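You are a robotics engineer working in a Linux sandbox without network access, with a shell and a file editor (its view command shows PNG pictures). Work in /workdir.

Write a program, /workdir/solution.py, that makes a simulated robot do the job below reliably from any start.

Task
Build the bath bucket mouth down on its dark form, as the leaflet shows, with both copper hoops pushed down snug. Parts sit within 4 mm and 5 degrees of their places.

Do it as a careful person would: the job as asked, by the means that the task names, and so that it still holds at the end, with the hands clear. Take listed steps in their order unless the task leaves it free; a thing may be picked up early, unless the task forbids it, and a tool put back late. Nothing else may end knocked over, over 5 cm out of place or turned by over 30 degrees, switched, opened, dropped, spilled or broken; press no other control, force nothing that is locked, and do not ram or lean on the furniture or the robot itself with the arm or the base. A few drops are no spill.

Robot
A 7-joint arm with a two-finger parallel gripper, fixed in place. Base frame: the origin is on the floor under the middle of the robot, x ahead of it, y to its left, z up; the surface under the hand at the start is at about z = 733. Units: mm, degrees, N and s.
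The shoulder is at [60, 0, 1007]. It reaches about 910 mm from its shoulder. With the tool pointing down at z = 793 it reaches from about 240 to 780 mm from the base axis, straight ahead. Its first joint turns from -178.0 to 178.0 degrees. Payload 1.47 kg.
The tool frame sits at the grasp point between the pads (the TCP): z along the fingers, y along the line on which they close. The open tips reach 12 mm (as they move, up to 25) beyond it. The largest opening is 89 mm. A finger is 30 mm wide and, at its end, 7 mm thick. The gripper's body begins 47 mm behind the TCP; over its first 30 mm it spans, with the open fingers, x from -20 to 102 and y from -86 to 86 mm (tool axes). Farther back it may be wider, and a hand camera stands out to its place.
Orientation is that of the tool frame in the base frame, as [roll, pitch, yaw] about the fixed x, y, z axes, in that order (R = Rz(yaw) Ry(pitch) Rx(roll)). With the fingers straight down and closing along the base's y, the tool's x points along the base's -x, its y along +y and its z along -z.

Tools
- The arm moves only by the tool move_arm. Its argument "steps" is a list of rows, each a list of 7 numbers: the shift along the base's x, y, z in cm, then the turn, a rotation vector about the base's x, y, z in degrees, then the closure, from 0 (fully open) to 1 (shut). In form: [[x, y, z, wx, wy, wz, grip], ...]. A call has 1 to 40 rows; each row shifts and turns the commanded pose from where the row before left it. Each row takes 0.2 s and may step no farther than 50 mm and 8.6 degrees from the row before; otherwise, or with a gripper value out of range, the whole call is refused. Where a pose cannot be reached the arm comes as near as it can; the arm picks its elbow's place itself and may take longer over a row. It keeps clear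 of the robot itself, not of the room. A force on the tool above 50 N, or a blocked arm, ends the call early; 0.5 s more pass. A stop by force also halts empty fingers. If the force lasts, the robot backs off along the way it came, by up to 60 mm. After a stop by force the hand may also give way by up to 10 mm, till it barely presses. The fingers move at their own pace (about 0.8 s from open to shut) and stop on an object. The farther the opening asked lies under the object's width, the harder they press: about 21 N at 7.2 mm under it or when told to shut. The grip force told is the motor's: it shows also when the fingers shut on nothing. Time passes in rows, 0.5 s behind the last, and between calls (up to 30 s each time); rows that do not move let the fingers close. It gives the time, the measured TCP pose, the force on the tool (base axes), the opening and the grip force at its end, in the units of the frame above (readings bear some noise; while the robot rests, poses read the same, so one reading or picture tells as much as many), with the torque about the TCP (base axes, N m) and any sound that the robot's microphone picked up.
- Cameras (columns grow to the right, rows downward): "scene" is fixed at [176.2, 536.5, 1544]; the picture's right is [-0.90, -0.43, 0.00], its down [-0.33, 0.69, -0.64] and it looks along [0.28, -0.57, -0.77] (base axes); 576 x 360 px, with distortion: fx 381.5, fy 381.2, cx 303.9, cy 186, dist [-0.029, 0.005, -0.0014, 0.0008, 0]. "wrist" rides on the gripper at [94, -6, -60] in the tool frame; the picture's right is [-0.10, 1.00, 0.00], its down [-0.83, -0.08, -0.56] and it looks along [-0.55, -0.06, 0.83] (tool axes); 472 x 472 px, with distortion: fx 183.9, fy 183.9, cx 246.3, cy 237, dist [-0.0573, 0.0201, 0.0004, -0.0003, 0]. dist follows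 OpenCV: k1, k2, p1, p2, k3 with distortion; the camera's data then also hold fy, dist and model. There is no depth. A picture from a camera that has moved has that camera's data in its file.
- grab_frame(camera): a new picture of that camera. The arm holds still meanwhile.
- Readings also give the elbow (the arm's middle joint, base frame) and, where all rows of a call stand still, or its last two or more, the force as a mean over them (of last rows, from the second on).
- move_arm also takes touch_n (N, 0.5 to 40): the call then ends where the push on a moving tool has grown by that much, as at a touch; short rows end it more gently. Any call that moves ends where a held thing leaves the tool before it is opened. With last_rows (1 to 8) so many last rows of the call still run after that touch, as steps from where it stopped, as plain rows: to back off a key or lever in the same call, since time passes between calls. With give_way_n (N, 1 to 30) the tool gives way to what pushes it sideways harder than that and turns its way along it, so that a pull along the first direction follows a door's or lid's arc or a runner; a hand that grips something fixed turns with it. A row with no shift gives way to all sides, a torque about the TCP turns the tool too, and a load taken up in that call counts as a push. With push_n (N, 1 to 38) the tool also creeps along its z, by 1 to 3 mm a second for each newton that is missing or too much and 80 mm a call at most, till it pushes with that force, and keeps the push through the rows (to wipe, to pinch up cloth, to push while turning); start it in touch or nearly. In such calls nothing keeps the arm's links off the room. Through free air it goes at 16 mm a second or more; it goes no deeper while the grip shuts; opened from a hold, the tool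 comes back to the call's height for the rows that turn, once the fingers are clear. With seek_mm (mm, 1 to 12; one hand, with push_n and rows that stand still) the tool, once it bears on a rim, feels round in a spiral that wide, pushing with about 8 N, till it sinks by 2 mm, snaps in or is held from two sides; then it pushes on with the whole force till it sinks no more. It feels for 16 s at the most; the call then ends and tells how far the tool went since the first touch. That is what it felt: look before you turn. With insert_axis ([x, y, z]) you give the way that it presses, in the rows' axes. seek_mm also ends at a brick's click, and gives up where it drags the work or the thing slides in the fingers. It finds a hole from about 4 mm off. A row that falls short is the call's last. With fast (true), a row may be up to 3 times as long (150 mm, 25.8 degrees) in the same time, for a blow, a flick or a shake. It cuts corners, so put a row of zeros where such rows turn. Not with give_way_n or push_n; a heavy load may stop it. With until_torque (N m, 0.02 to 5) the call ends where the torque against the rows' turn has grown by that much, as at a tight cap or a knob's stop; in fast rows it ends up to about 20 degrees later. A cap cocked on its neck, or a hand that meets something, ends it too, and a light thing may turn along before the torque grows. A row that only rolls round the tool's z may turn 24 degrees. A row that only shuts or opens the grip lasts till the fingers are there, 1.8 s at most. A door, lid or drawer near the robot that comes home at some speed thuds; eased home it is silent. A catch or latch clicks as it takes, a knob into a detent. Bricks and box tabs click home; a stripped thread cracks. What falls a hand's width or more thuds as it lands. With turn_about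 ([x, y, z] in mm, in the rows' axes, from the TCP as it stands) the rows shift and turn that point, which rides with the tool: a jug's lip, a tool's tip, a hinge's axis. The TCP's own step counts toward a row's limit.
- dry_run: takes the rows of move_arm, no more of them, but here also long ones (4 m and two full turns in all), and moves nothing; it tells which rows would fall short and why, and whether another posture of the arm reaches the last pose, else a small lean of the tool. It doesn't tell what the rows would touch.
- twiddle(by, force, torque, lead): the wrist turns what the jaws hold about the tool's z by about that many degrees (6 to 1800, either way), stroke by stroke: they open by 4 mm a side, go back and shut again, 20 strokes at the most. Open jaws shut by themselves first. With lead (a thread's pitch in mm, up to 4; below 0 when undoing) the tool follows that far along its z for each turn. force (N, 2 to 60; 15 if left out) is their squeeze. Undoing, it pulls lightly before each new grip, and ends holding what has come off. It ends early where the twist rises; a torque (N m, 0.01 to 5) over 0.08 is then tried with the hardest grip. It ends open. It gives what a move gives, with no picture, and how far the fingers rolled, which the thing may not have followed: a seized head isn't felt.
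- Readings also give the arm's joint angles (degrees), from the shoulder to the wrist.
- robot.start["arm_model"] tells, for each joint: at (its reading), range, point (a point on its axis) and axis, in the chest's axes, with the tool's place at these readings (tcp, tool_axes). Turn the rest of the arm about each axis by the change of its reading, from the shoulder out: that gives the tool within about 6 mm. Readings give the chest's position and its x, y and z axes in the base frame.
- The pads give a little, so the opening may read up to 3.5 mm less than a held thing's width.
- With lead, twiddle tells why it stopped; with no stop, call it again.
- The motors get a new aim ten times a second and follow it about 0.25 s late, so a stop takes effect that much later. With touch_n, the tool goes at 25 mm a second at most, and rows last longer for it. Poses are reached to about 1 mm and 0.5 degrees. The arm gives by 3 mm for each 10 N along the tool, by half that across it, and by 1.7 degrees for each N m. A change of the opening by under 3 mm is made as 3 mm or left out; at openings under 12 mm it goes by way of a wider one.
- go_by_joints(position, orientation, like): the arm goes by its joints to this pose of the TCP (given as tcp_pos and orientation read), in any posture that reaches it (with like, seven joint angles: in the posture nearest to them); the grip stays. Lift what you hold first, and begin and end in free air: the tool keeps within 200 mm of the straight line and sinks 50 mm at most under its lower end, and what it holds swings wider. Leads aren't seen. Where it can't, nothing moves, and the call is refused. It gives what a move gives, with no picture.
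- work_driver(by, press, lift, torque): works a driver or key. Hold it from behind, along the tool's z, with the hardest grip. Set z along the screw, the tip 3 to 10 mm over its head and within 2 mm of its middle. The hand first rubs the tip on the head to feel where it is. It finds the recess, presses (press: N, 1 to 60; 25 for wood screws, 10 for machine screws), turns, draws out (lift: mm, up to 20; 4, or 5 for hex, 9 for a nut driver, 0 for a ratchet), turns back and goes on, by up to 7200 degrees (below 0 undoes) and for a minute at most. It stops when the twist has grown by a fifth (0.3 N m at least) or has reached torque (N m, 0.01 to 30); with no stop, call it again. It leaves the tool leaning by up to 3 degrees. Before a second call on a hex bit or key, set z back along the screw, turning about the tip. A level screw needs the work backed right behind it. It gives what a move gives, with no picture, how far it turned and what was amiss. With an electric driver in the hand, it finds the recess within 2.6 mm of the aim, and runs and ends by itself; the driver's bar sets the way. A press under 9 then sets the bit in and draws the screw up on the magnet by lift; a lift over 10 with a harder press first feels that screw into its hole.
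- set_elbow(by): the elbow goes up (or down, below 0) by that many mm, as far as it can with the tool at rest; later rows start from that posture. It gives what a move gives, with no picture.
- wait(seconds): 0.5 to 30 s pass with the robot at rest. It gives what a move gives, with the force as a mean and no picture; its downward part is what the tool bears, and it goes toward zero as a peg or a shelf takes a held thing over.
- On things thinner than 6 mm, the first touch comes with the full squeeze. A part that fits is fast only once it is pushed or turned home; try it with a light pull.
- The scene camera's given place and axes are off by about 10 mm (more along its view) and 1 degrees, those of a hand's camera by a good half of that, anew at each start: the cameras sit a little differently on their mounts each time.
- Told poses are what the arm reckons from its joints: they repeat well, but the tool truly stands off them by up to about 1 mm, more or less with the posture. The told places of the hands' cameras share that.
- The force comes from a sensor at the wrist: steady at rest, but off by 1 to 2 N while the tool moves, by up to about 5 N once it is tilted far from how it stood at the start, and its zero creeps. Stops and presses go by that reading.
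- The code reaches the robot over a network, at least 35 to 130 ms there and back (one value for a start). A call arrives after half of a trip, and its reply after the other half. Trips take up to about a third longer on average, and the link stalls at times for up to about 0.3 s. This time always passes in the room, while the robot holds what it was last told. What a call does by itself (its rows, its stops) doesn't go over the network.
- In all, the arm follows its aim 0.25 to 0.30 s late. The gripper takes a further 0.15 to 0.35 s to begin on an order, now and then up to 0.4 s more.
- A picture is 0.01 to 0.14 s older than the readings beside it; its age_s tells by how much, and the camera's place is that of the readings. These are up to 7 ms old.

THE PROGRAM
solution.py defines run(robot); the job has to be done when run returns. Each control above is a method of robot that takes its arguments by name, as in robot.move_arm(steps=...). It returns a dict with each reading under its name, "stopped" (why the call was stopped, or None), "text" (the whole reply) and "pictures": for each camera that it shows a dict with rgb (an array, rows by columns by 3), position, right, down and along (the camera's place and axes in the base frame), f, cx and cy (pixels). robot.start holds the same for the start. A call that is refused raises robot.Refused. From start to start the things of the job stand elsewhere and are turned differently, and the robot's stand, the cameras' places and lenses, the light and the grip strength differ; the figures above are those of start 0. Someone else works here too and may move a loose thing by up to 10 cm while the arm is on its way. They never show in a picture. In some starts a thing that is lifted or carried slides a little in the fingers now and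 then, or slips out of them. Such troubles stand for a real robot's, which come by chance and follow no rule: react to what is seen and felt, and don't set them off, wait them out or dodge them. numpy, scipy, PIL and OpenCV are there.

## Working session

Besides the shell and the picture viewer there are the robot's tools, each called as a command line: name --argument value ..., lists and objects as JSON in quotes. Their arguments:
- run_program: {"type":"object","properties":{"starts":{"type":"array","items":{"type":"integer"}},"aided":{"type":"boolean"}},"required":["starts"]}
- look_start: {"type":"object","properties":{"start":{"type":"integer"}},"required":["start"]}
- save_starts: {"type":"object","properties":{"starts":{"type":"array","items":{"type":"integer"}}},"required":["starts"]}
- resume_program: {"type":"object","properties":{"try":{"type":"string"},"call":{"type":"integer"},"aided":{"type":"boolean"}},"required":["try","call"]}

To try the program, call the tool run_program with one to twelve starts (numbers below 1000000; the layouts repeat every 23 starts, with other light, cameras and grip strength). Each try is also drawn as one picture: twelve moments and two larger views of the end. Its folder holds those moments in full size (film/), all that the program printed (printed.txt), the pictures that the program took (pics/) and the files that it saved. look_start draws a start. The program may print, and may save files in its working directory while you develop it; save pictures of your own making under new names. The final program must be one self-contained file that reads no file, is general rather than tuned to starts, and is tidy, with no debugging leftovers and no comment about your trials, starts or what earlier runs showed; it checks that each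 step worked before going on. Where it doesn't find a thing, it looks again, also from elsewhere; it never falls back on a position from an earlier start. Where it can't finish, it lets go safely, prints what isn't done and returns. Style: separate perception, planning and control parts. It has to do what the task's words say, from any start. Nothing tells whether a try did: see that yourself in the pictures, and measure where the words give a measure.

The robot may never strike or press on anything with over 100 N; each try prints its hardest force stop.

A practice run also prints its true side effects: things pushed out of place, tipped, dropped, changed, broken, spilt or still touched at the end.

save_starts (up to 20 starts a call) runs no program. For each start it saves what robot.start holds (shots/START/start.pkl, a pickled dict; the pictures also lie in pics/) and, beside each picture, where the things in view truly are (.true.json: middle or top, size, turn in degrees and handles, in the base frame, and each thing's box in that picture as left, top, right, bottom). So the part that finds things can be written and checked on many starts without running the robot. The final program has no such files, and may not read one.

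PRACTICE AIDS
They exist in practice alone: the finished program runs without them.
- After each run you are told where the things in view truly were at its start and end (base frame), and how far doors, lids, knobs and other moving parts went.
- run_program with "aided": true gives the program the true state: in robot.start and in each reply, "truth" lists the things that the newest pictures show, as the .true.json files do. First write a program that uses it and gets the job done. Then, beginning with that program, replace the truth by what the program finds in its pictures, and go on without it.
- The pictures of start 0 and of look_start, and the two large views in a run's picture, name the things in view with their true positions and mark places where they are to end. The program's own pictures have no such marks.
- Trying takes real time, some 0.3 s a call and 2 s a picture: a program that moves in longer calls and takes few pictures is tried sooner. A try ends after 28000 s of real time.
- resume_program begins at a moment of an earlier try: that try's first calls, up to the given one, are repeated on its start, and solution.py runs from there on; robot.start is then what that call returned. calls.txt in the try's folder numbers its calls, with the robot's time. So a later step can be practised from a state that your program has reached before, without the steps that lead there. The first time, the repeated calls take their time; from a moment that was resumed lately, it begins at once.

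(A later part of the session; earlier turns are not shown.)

View /workdir/v/all0.png

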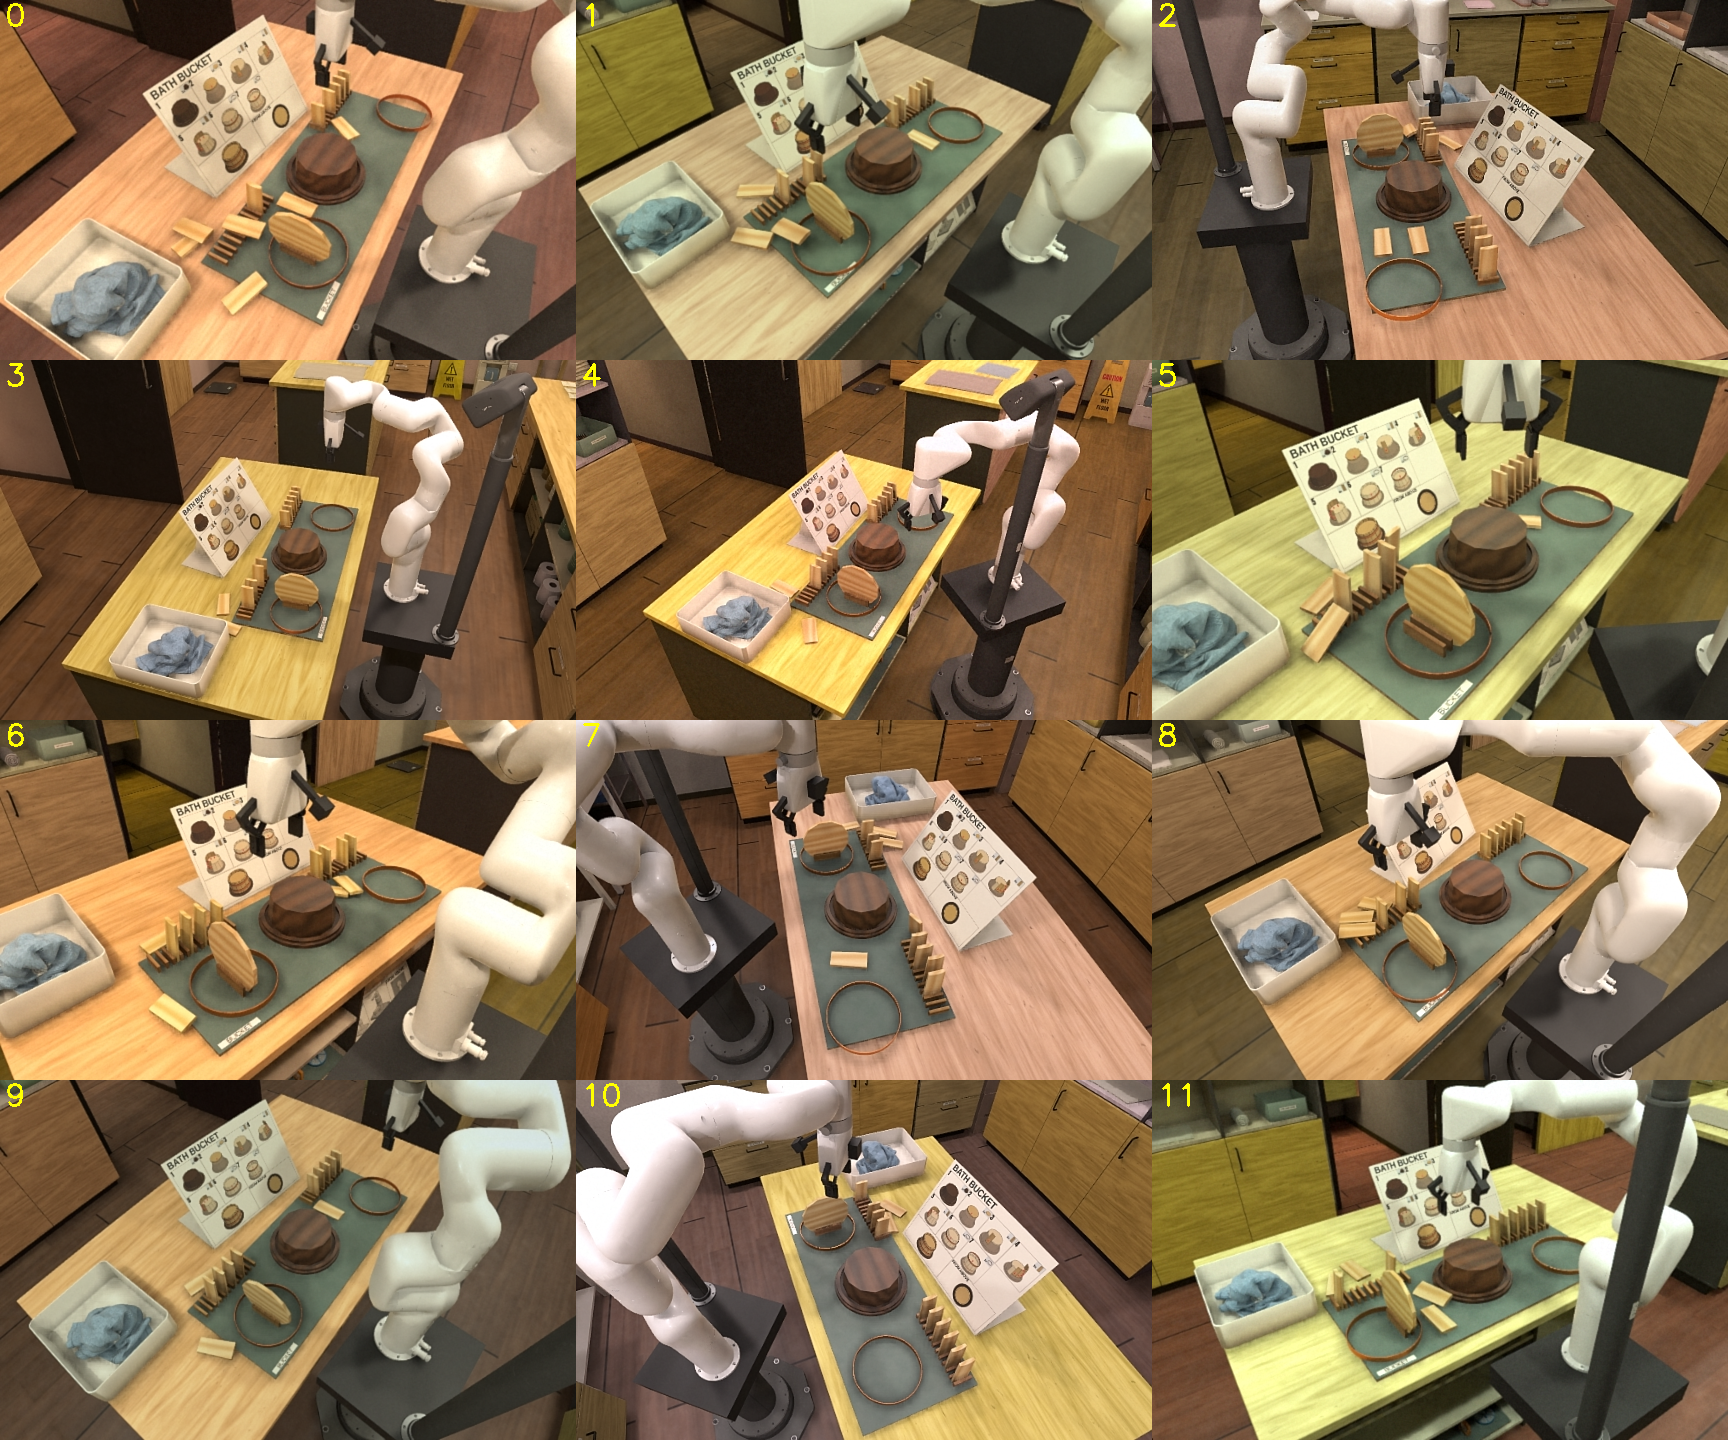

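View /workdir/v/all1.png

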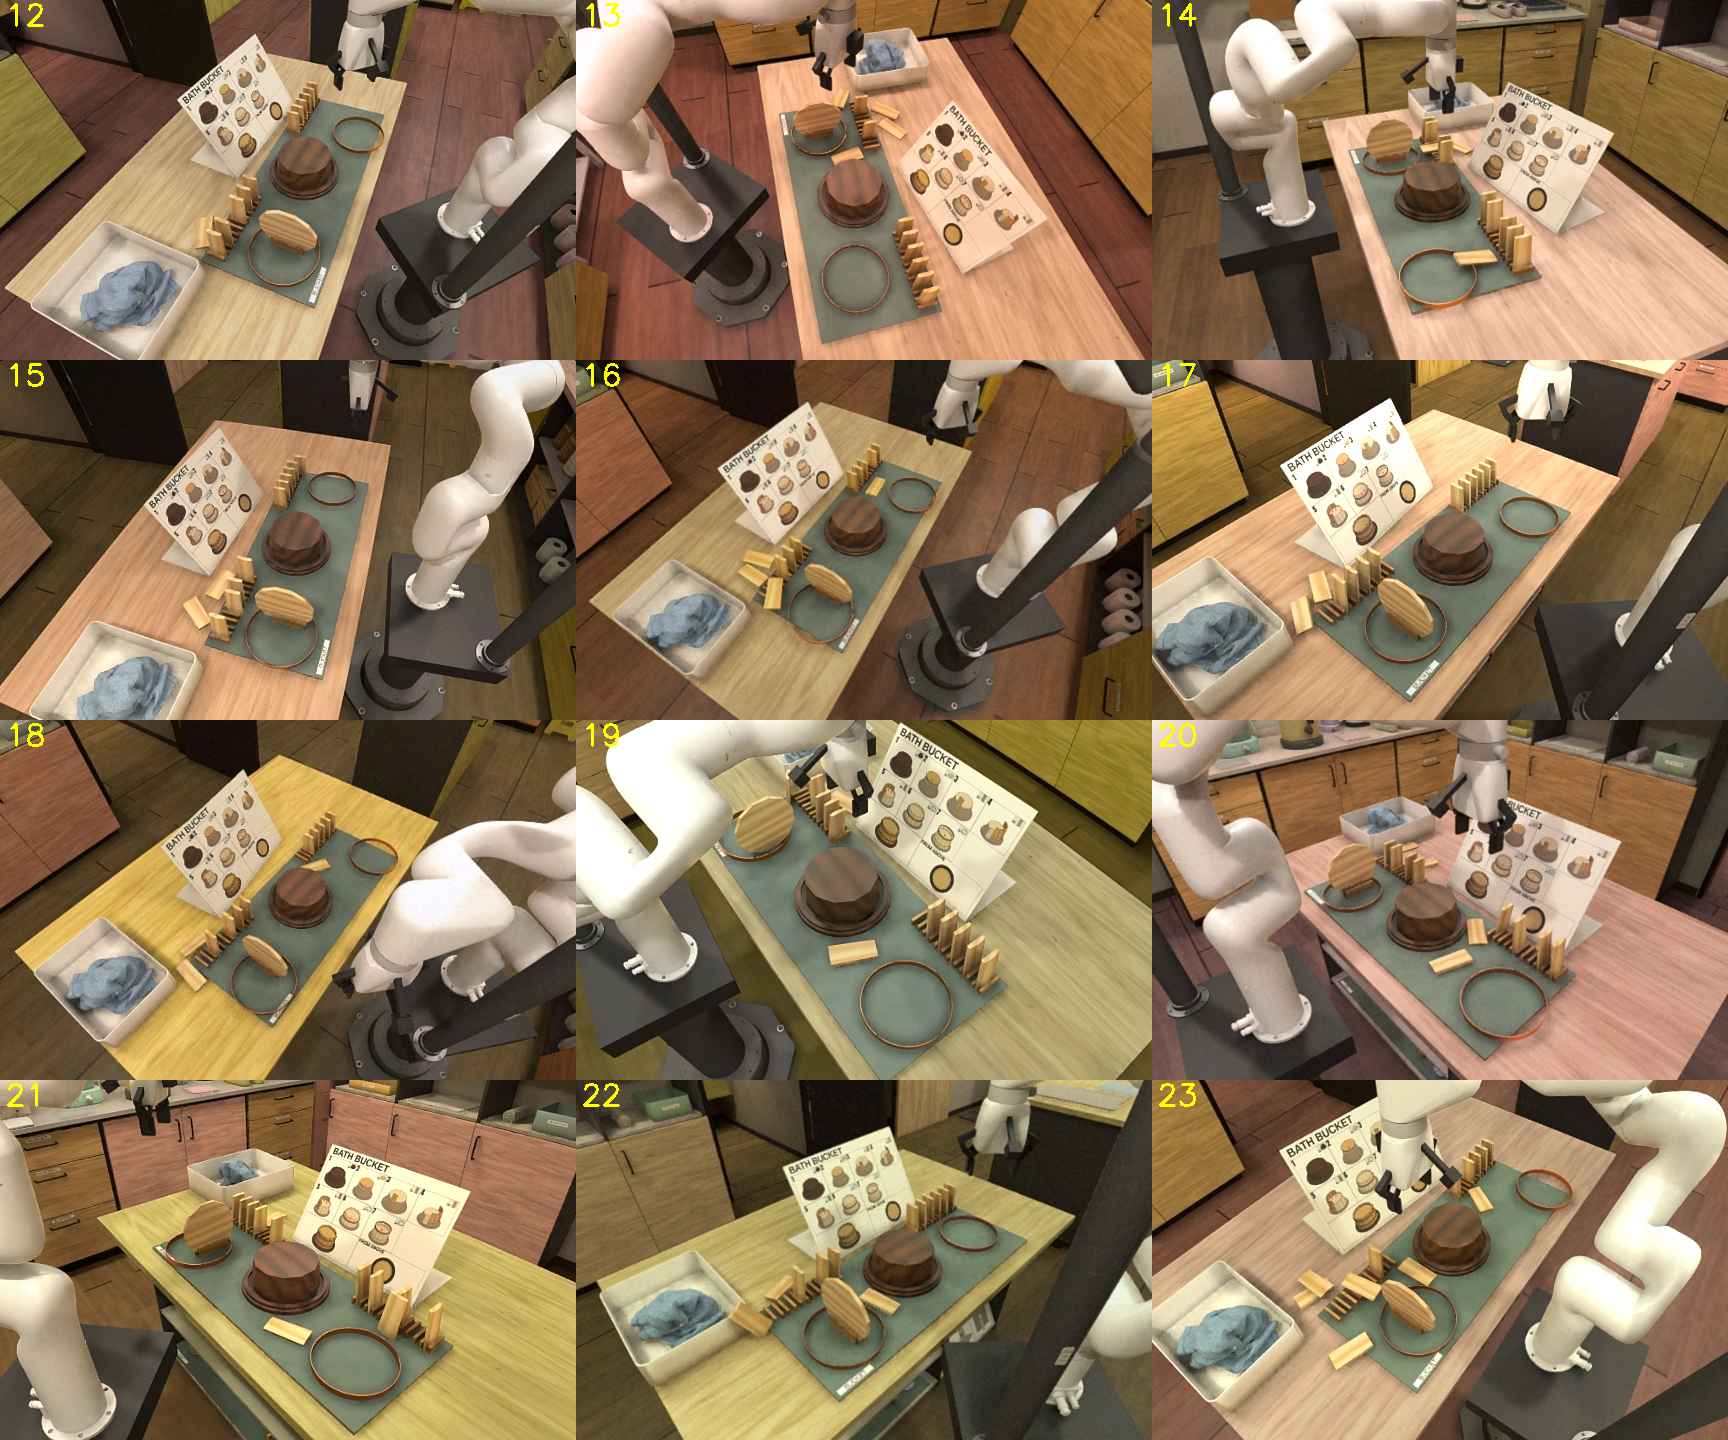

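```bash
cd /workdir; cat > common.py <<'EOF'
import numpy as np, pickle
from scipy.spatial.transform import Rotation as Rot
def unit(v):
    v=np.asarray(v,float); return v/np.linalg.norm(v)
def frame(z,y=None,x=None):
    z=unit(z)
    if y is not None:
        y=unit(np.asarray(y,float)-z*np.dot(y,z)); x=np.cross(y,z)
    else:
        x=unit(np.asarray(x,float)-z*np.dot(x,z)); y=np.cross(z,x)
    return np.column_stack([x,y,z])
def rz(a): return Rot.from_euler('z',a,degrees=True).as_matrix()
def ry(a): return Rot.from_euler('y',a,degrees=True).as_matrix()
def rx(a): return Rot.from_euler('x',a,degrees=True).as_matrix()
DOWN=np.diag([-1.,1,-1])
class Arm:
    def __init__(s,robot):
        s.r=robot; s.take(robot.start); s.p=s.mp.copy(); s.R=s.mR.copy(); s.g=max(0,min(1,1-robot.start['finger_gap']/89)); s.n=0
        w=robot.start.get('pictures',{}).get('wrist')
        if w is not None:
            s.cp=s.mR.T@(w['position']-s.mp); s.cR=s.mR.T@np.column_stack([w['right'],w['down'],w['along']])
    def take(s,o):
        s.o=o; s.mp=np.array(o['tcp_pos'],float); s.mR=Rot.from_euler('xyz',o['orientation'],degrees=True).as_matrix()
    def go(s,p=None,R=None,g=None,step=45,hold=0,**kw):
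        p=s.p if p is None else np.array(p,float); R=s.R if R is None else R
        if g is not None: s.g=g
        rv=Rot.from_matrix(R@s.R.T).as_rotvec(degrees=True); d=p-s.p
        n=int(max(1,np.ceil(np.linalg.norm(d)/step),np.ceil(np.linalg.norm(rv)/8)))
        rows=[[*(d/n/10),*(rv/n),s.g]]*n+[[0]*6+[s.g]]*hold
        rows=[[float(x) for x in r] for r in rows]
        for i in range(0,len(rows),40):
            o=s.r.move_arm(steps=rows[i:i+40],**kw); s.take(o)
            if o['stopped']: break
        if o['stopped']: s.p=s.mp.copy(); s.R=s.mR.copy(); print('STOP',o['stopped'])
        else: s.p=p; s.R=R
        return o
    def look(s,eye,target,down):
        Rc=frame(np.array(target,float)-eye,y=down); R=Rc@s.cR.T
        return s.go(np.array(eye)-R@s.cp,R)
    def snap(s,name,cam='wrist'):
        o=s.r.grab_frame(camera=cam); pickle.dump(o,open(f'{name}.pkl','wb')); return o
EOF
cat > exp.py <<'EOF'
def run(robot):
    a=Arm(robot)
    print([x for x in dir(robot) if not x.startswith('_')])
    print(robot.start['truth'][0])
    o=a.go([435,-130,1100]); print(o['text']); print(o.keys(), o['pictures'].keys())
    R=ry(-25)@DOWN
    for y,x,z in [(-130,590,1000),(-40,640,990),(-220,640,990),(-200,590,890),(-60,590,890)]:
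        o=a.go([x,y,z],R); print(o['tcp_pos'],o['force']); o=a.snap(f'l{y}_{z}')
    print(o['text']); print(o.keys())
EOF
cat common.py exp.py > solution.py; python3 -c "
import json
for i in [0,3]:
  for c in ['wrist']:
    t=json.load(open(f'shots/{i}/pics/000_{c}.true.json'))
    print(t.keys(), set(x['name'] for x in t['things']))
"
python3 - <<'EOF'
import pickle,numpy as np,cv2
s=pickle.load(open('/workdir/shots/0/start.pkl','rb'))
def ray(p,uv):
    K=np.array([[p['f'],0,p['cx']],[0,p['fy'],p['cy']],[0,0,1]])
    x=cv2.undistortPoints(np.array([[uv]],float),K,p['dist'])[0,0]
    d=p['right']*x[0]+p['down']*x[1]+p['along']; return p['position'],d/np.linalg.norm(d)
def tri(a,b):
    A=np.zeros((3,3));B=np.zeros(3)
    for o,d in (a,b):
        M=np.eye(3)-np.outer(d,d);A+=M;B+=M@o
    return np.linalg.solve(A,B)
S=s['pictures']['scene'];W=s['pictures']['wrist']
for a,b in [((430,280),(978,1027)),((790,45),(490,1020)),((925,330),(450,610)),((648,590),(885,625))]:
    print(tri(ray(S,np.array(a)/3),ray(W,np.array(b)/2.5)))
EOF
```

```text
dict_keys(['time_s', 'things']) {'bucket form', 'bucket stave', 'small copper hoop', 'large copper hoop', 'bucket bottom'}
dict_keys(['time_s', 'things']) {'bucket form', 'bucket stave', 'small copper hoop', 'large copper hoop', 'bucket bottom'}
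[ 809.5083686    56.08821363 1020.87122311]
[ 689.6684409  -282.17535942 1053.82368924]
[ 590.41893249 -355.65581614  746.84050542]
[652.79998576  79.19791955 751.26042322]
```

```bash
cd /workdir; cat > exp.py <<'EOF'
def run(robot):
    a=Arm(robot)
    print([x for x in dir(robot) if not x.startswith('_')])
    print(robot.start['truth'])
    o=a.go([435,-130,1100]); print(o['text']); print(o.keys(), o['pictures'].keys())
    n=np.array([-0.87,0,0.49])
    for k,t in enumerate([(705,-30,940),(700,-135,940),(695,-240,940),(660,-200,860),(665,-50,860)]):
        t=np.array(t,float)
        o=a.look(t+n*175,t,[1,0,1]); print(o['tcp_pos'],o['force']); o=a.snap(f'l{k}')
    print(o['text']); print(o.keys())
    a.go([435,-130,1050],DOWN)
    a.go([423,-126,900],DOWN); a.snap('f0')
    a.go([340,-126,860],DOWN); a.snap('f1')
    a.go([516,-126,900],DOWN); a.snap('f2')
    a.go([441,-317,900],DOWN)
    a.go([441,-317,790],DOWN); a.snap('s0')
    a.go([470,-290,850],DOWN); a.snap('s1')
    a.go([470,-290,900],DOWN)
    a.go([519,-290,900],rz(-90)@DOWN)
    a.go([519,-270,865],rz(-90)@DOWN); a.snap('s2')
    a.go([480,-270,950],rz(-90)@DOWN)
    a.go([480,0,950],rz(0)@DOWN)
    a.go([534,50,950],rz(90)@DOWN)
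    a.go([534,50,865],rz(90)@DOWN); o=a.snap('s3'); print(o['text'])
    a.go([534,50,950],rz(90)@DOWN)
EOF
cat common.py exp.py > solution.py
```

```text
(no output)
```

run_program --starts '[0]' --aided true

```text
start 0: the program ran to its end; ended at 33 s after 33 calls; force stops 0; side effects: none; picture: runs/003_start0/film.png
truly, at the start (base frame, mm): bucket bottom middle [377.0, 135.0, 817.0], turned 178.0 degrees; bucket stave middle [445.0, 8.0, 746.0], turned -2.0 degrees; bucket stave middle [534.0, 67.0, 790.0], turned 87.0 degrees; bucket stave middle [634.0, 211.0, 738.0], turned 129.0 degrees; bucket stave middle [529.0, 134.0, 765.0], turned -173.0 degrees; bucket stave middle [647.0, 189.0, 746.0], turned -42.0 degrees; bucket stave middle [445.0, 275.0, 744.0], turned -66.0 degrees; bucket stave middle [519.0, -290.0, 790.0], turned -92.0 degrees; bucket stave middle [441.0, -317.0, 746.0], turned 171.0 degrees; bucket stave middle [516.0, -365.0, 790.0], turned -92.0 degrees; bucket stave middle [515.0, -403.0, 790.0], turned -92.0 degrees; bucket stave middle [513.0, -440.0, 790.0], turned -92.0 degrees; bucket stave middle [511.0, -478.0, 790.0], turned -92.0 degrees; large copper hoop middle [360.0, 122.0, 749.0], turned 155.0 degrees; small copper hoop middle [296.0, -471.0, 747.0], turned -144.0 degrees; bucket form middle [423.0, -126.0, 783.0], turned -92.0 degrees
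truly, at the end (base frame, mm): bucket bottom middle [377.0, 135.0, 817.0], turned 178.0 degrees; bucket stave middle [445.0, 8.0, 746.0], turned -2.0 degrees; bucket stave middle [534.0, 67.0, 790.0], turned 87.0 degrees; bucket stave middle [634.0, 211.0, 738.0], turned 129.0 degrees; bucket stave middle [529.0, 134.0, 765.0], turned -173.0 degrees; bucket stave middle [647.0, 189.0, 746.0], turned -42.0 degrees; bucket stave middle [445.0, 275.0, 744.0], turned -66.0 degrees; bucket stave middle [519.0, -290.0, 790.0], turned -92.0 degrees; bucket stave middle [441.0, -317.0, 746.0], turned 171.0 degrees; bucket stave middle [516.0, -365.0, 790.0], turned -92.0 degrees; bucket stave middle [515.0, -403.0, 790.0], turned -92.0 degrees; bucket stave middle [513.0, -440.0, 790.0], turned -92.0 degrees; bucket stave middle [511.0, -478.0, 790.0], turned -92.0 degrees; large copper hoop middle [360.0, 122.0, 749.0], turned 155.0 degrees; small copper hoop middle [296.0, -471.0, 747.0], turned -144.0 degrees; bucket form middle [423.0, -126.0, 783.0], turned -92.0 degrees
[647.0, 189.0, 746.0], 'size': [19.0, 48.0, 99.0], 'yaw': -42.0, 'tilt': 92, 'foot_top_z': [734.0, 758.0]}, {'name': 'bucket stave', 'centre': [445.0, 275.0, 744.0], 'size': [19.0, 48.0, 99.0], 'yaw': -66.0, 'tilt': 88, 'foot_top_z': [732.0, 756.0]}, {'name': 'bucket stave', 'centre': [519.0, -290.0, 790.0], 'size': [19.0, 48.0, 99.0], 'yaw': -92.0, 'tilt': 2, 'foot_top_z': [741.0, 840.0]}, {'name': 'bucket stave', 'centre': [441.0, -317.0, 746.0], 'size': [19.0, 48.0, 99.0], 'yaw': 171.0, 'tilt': 95, 'foot_top_z': [732.0, 761.0]}, {'name': 'bucket stave', 'centre': [516.0, -365.0, 790.0], 'size': [19.0, 48.0, 99.0], 'yaw': -92.0, 'tilt': 2, 'foot_top_z': [741.0, 840.0]}, {'name': 'bucket stave', 'centre':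 [515.0, -403.0, 790.0], 'size': [19.0, 48.0, 99.0], 'yaw': -92.0, 'tilt': 2, 'foot_top_z': [741.0, 840.0]}, {'name': 'bucket stave', 'centre': [513.0, -440.0, 790.0], 'size': [19.0, 48.0, 99.0], 'yaw': -92.0, 'tilt': 2, 'foot_top_z': [741.0, 840.0]}, {'name': 'bucket stave', 'centre': [511.0, -478.0, 790.0], 'size': [19.0, 48.0, 99.0], 'yaw': -92.0, 'tilt': 2, 'foot_top_z': [741.0, 840.0]}, {'name': 'large copper hoop', 'centre': [360.0, 122.0, 749.0], 'size': [189.0, 189.0, 15.0], 'yaw': 155.0, 'tilt': 0, 'foot_top_z': [741.0, 756.0]}, {'name': 'small copper hoop', 'centre': [296.0, -471.0, 747.0], 'size': [181.0, 181.0, 15.0], 'yaw': -144.0, 'tilt': 5, 'foot_top_z': [731.0, 764.0]}, {'name': 'bucket form', 'centre': [423.0, -126.0, 783.0], 'size': [222.0, 222.0, 84.0], 'yaw': -92.0, 'tilt': 0, 'foot_top_z': [741.0, 825.0]}]
time_s: 1.0
tcp_pos: [434.5, -130.5, 1100.0]
orientation: [-179.9, 0.0, -180.0]
force: [0.3, -0.3, -0.3]
torque: [0.04, 0.04, -0.01]
finger_gap: 88.9
grip_force: 0.1
joint angles: [-43.3, -16.8, 20.1, 111.1, 5.7, 84.6, 155.5]
elbow: [45.0, 38.9, 1302.0]
joints allow a turn about the tool's z of: [20.0, -340.0]
chest position: [-0.0, 0.1, 1007.0]
chest axes: [[1.0, 0.0, -0.0001], [0.0, 1.0, 0.0], [0.0001, 0.0, 1.0]]
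dict_keys(['stopped', 'text', 'time_s', 'tcp_pos', 'orientation', 'force', 'torque', 'finger_gap', 'grip_force', 'joint angles', 'elbow', "joints allow a turn about the tool's z of", 'chest position', 'chest axes', 'truth', 'pictures']) dict_keys([])
[661.5, -12.2, 1013.0] [-0.6, 1.6, 0.0]
[656.9, -118.6, 1013.2] [-0.3, 0.5, -0.1]
[652.3, -224.0, 1013.0] [0.1, 0.5, -0.4]
[616.5, -183.9, 933.6] [-0.1, 0.6, 0.3]
[621.1, -35.3, 932.9] [0.0, -0.1, -0.4]
taken
dict_keys(['stopped', 'text', 'taken', 'truth', 'pictures'])
taken
```

```bash
cd /workdir; ls runs/003_start0 runs/003_start0/pics; head -c 600 runs/003_start0/printed.txt; cat runs/003_start0/calls.txt | head -20; cat > mont.py <<'EOF'
import sys,cv2,numpy as np,pickle
def load(f):
    if f.endswith('.pkl'):
        o=pickle.load(open(f,'rb')); p=list(o['pictures'].values())[-1] if 'pictures' in o else o
        return np.ascontiguousarray(p['rgb'][:,:,::-1])
    return cv2.imread(f)
def mont(fs,out,cols=3,sc=1.0,rot=False):
    ims=[load(f) if isinstance(f,str) else f for f in fs]
    if rot: ims=[np.ascontiguousarray(i[::-1,::-1]) for i in ims]
    ims=[cv2.resize(i,None,fx=sc,fy=sc,interpolation=cv2.INTER_CUBIC if sc>=1 else cv2.INTER_AREA) for i in ims]
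    h=max(i.shape[0] for i in ims);w=max(i.shape[1] for i in ims)
    rows=(len(ims)+cols-1)//cols
    M=np.zeros((rows*h,cols*w,3),np.uint8)
    for k,i in enumerate(ims):
        if isinstance(fs[k],str): cv2.putText(i,fs[k].split('/')[-1],(3,14),0,0.5,(0,255,255),1)
        M[k//cols*h:k//cols*h+i.shape[0],k%cols*w:k%cols*w+i.shape[1]]=i
    cv2.imwrite(out,M)
if __name__=='__main__':
    mont(sys.argv[4:],sys.argv[1],int(sys.argv[2]),float(sys.argv[3]))
EOF
python3 -c "
from mont import *
ims=[load(f'runs/003_start0/l{k}.pkl')[::-1,::-1][60:400,40:440].copy() for k in [0,2,4,3]]
mont(ims,'v/a.png',2,2.2)
"
```

```text
runs/003_start0:
calls.txt
f0.pkl
f1.pkl
f2.pkl
film
film.png
l0.pkl
l1.pkl
l2.pkl
l3.pkl
l4.pkl
pics
printed.txt
s0.pkl
s1.pkl
s2.pkl
s3.pkl
solution.py

runs/003_start0/pics:
000_scene.json
000_scene.png
000_wrist.json
000_wrist.png
003_wrist.json
003_wrist.png
005_wrist.json
005_wrist.png
008_wrist.json
008_wrist.png
010_wrist.json
010_wrist.png
012_wrist.json
012_wrist.png
016_wrist.json
016_wrist.png
018_wrist.json
018_wrist.png
020_wrist.json
020_wrist.png
024_wrist.json
024_wrist.png
026_wrist.json
026_wrist.png
031_wrist.json
031_wrist.png
037_wrist.json
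037_wrist.png
['Refused', 'start']
[{'name': 'bucket bottom', 'centre': [377.0, 135.0, 817.0], 'size': [152.0, 152.0, 9.0], 'yaw': 178.0, 'tilt': 90, 'foot_top_z': [741.0, 893.0]}, {'name': 'bucket stave', 'centre': [445.0, 8.0, 746.0], 'size': [19.0, 48.0, 99.0], 'yaw': -2.0, 'tilt': 85, 'foot_top_z': [733.0, 760.0]}, {'name': 'bucket stave', 'centre': [534.0, 67.0, 790.0], 'size': [19.0, 48.0, 99.0], 'yaw': 87.0, 'tilt': 2, 'foot_top_z': [741.0, 840.0]}, {'name': 'bucket stave', 'centre': [634.0, 211.0, 738.0], 'size': [19.0, 48.0, 99.0], 'yaw': 129.0, 'tilt': 95, 'foot_top_z': [722.0, 755.0]}, {'name': '1 1.0 s move_arm
2 2.8 s move_arm
3 2.9 s grab_frame
4 4.1 s move_arm
5 4.1 s grab_frame
6 5.3 s move_arm
7 5.4 s grab_frame
8 6.6 s move_arm
9 6.6 s grab_frame
10 8.0 s move_arm
11 8.1 s grab_frame
12 9.9 s move_arm
13 11.3 s move_arm
14 11.3 s grab_frame
15 12.6 s move_arm
16 12.6 s grab_frame
17 14.2 s move_arm
18 14.3 s grab_frame
19 15.9 s move_arm
20 17.2 s move_arm
```

View /workdir/v/a.png

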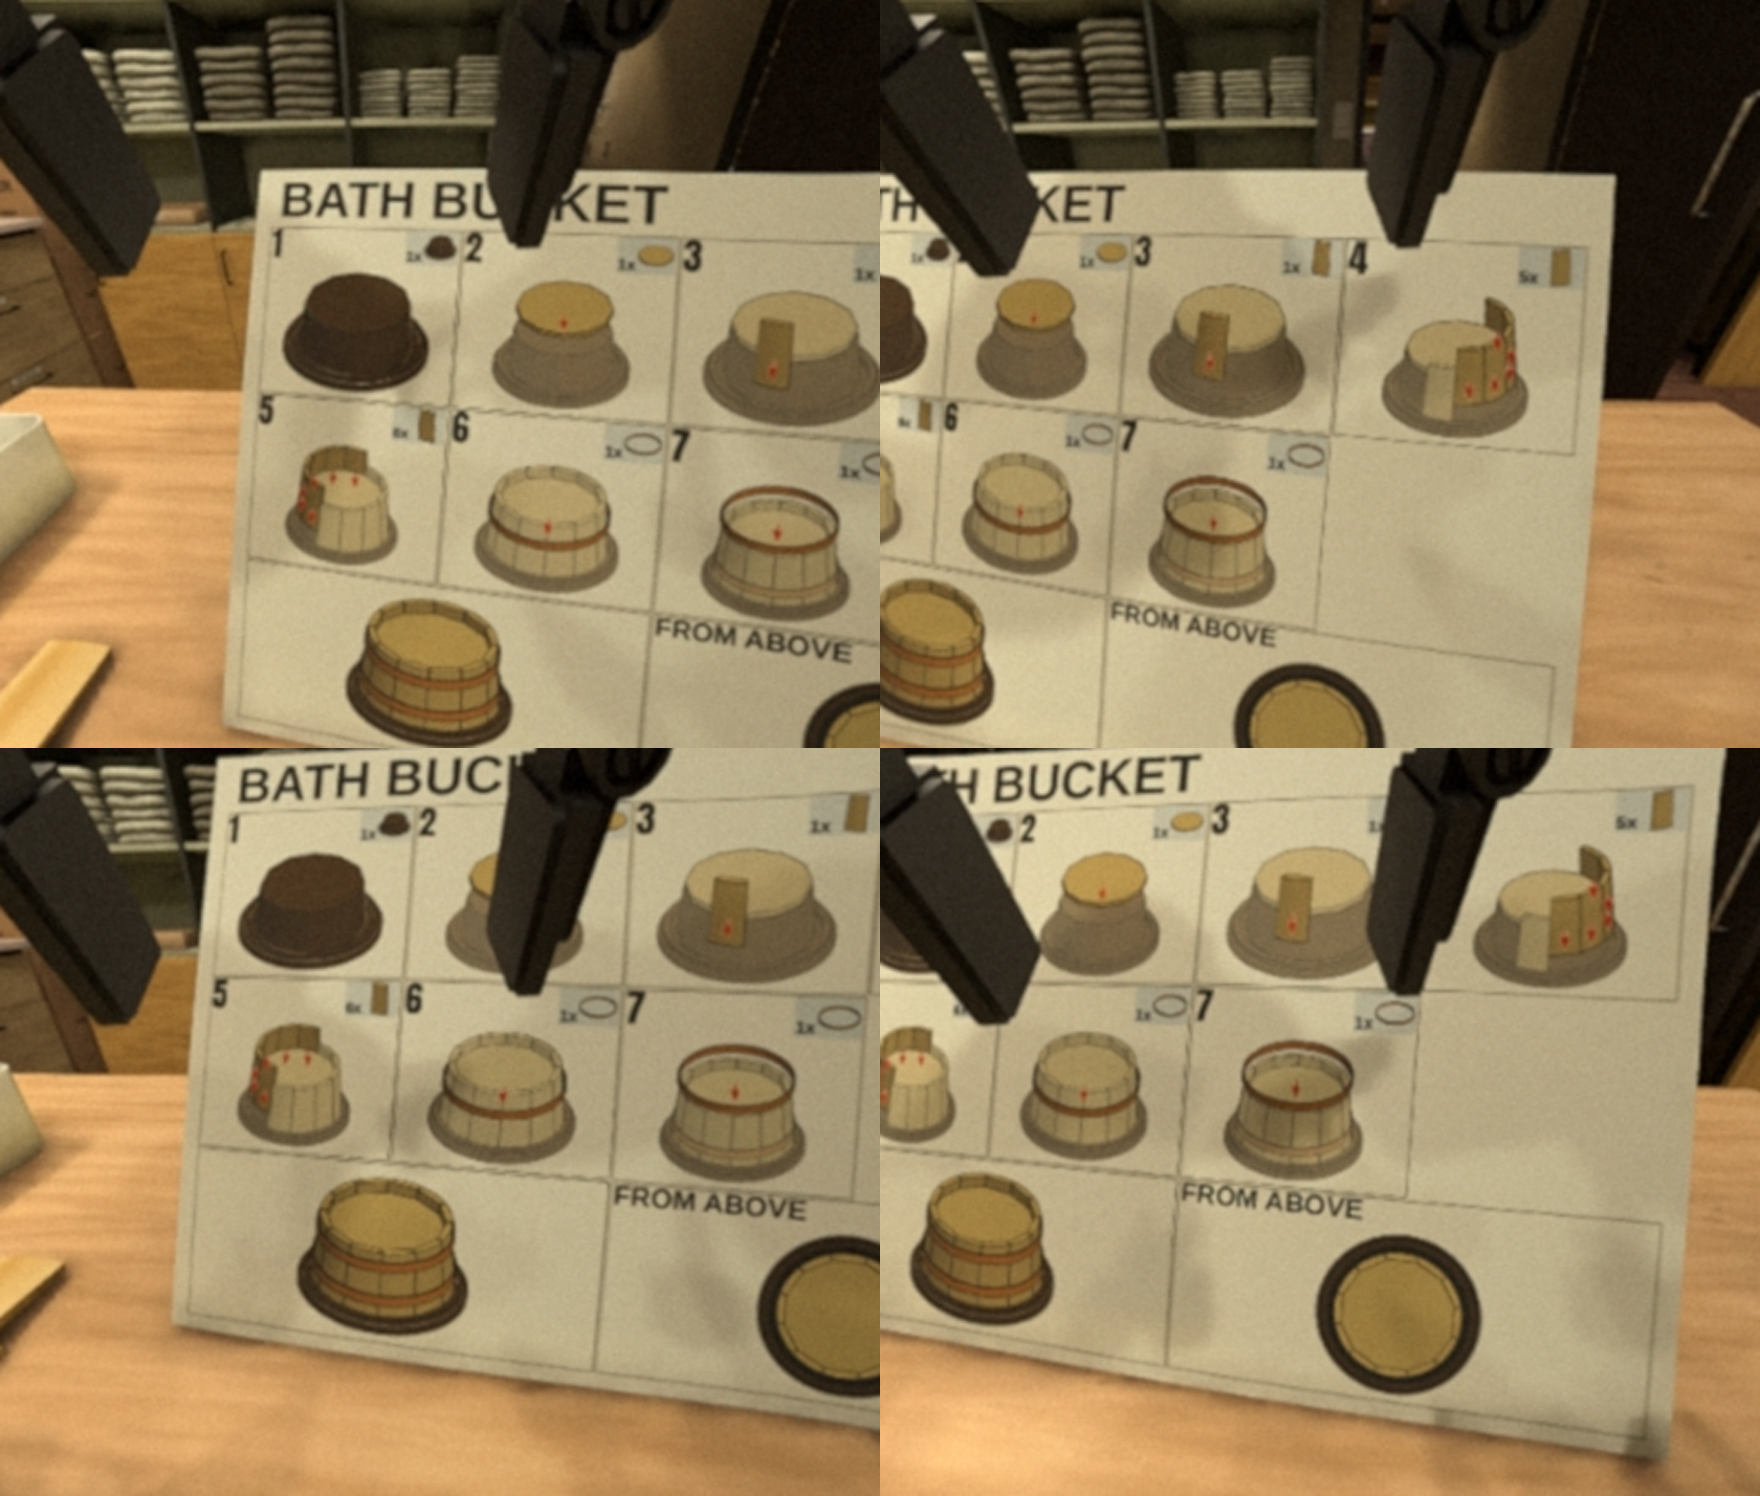

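```bash
cd /workdir; python3 -c "
from mont import *
ims=[load(f'runs/003_start0/{k}.pkl')[0:400].copy() for k in ['f0','f1','s0','s1','s2','s3']]
mont(ims,'v/a.png',2,1.7)
"
```

```text
(no output)
```

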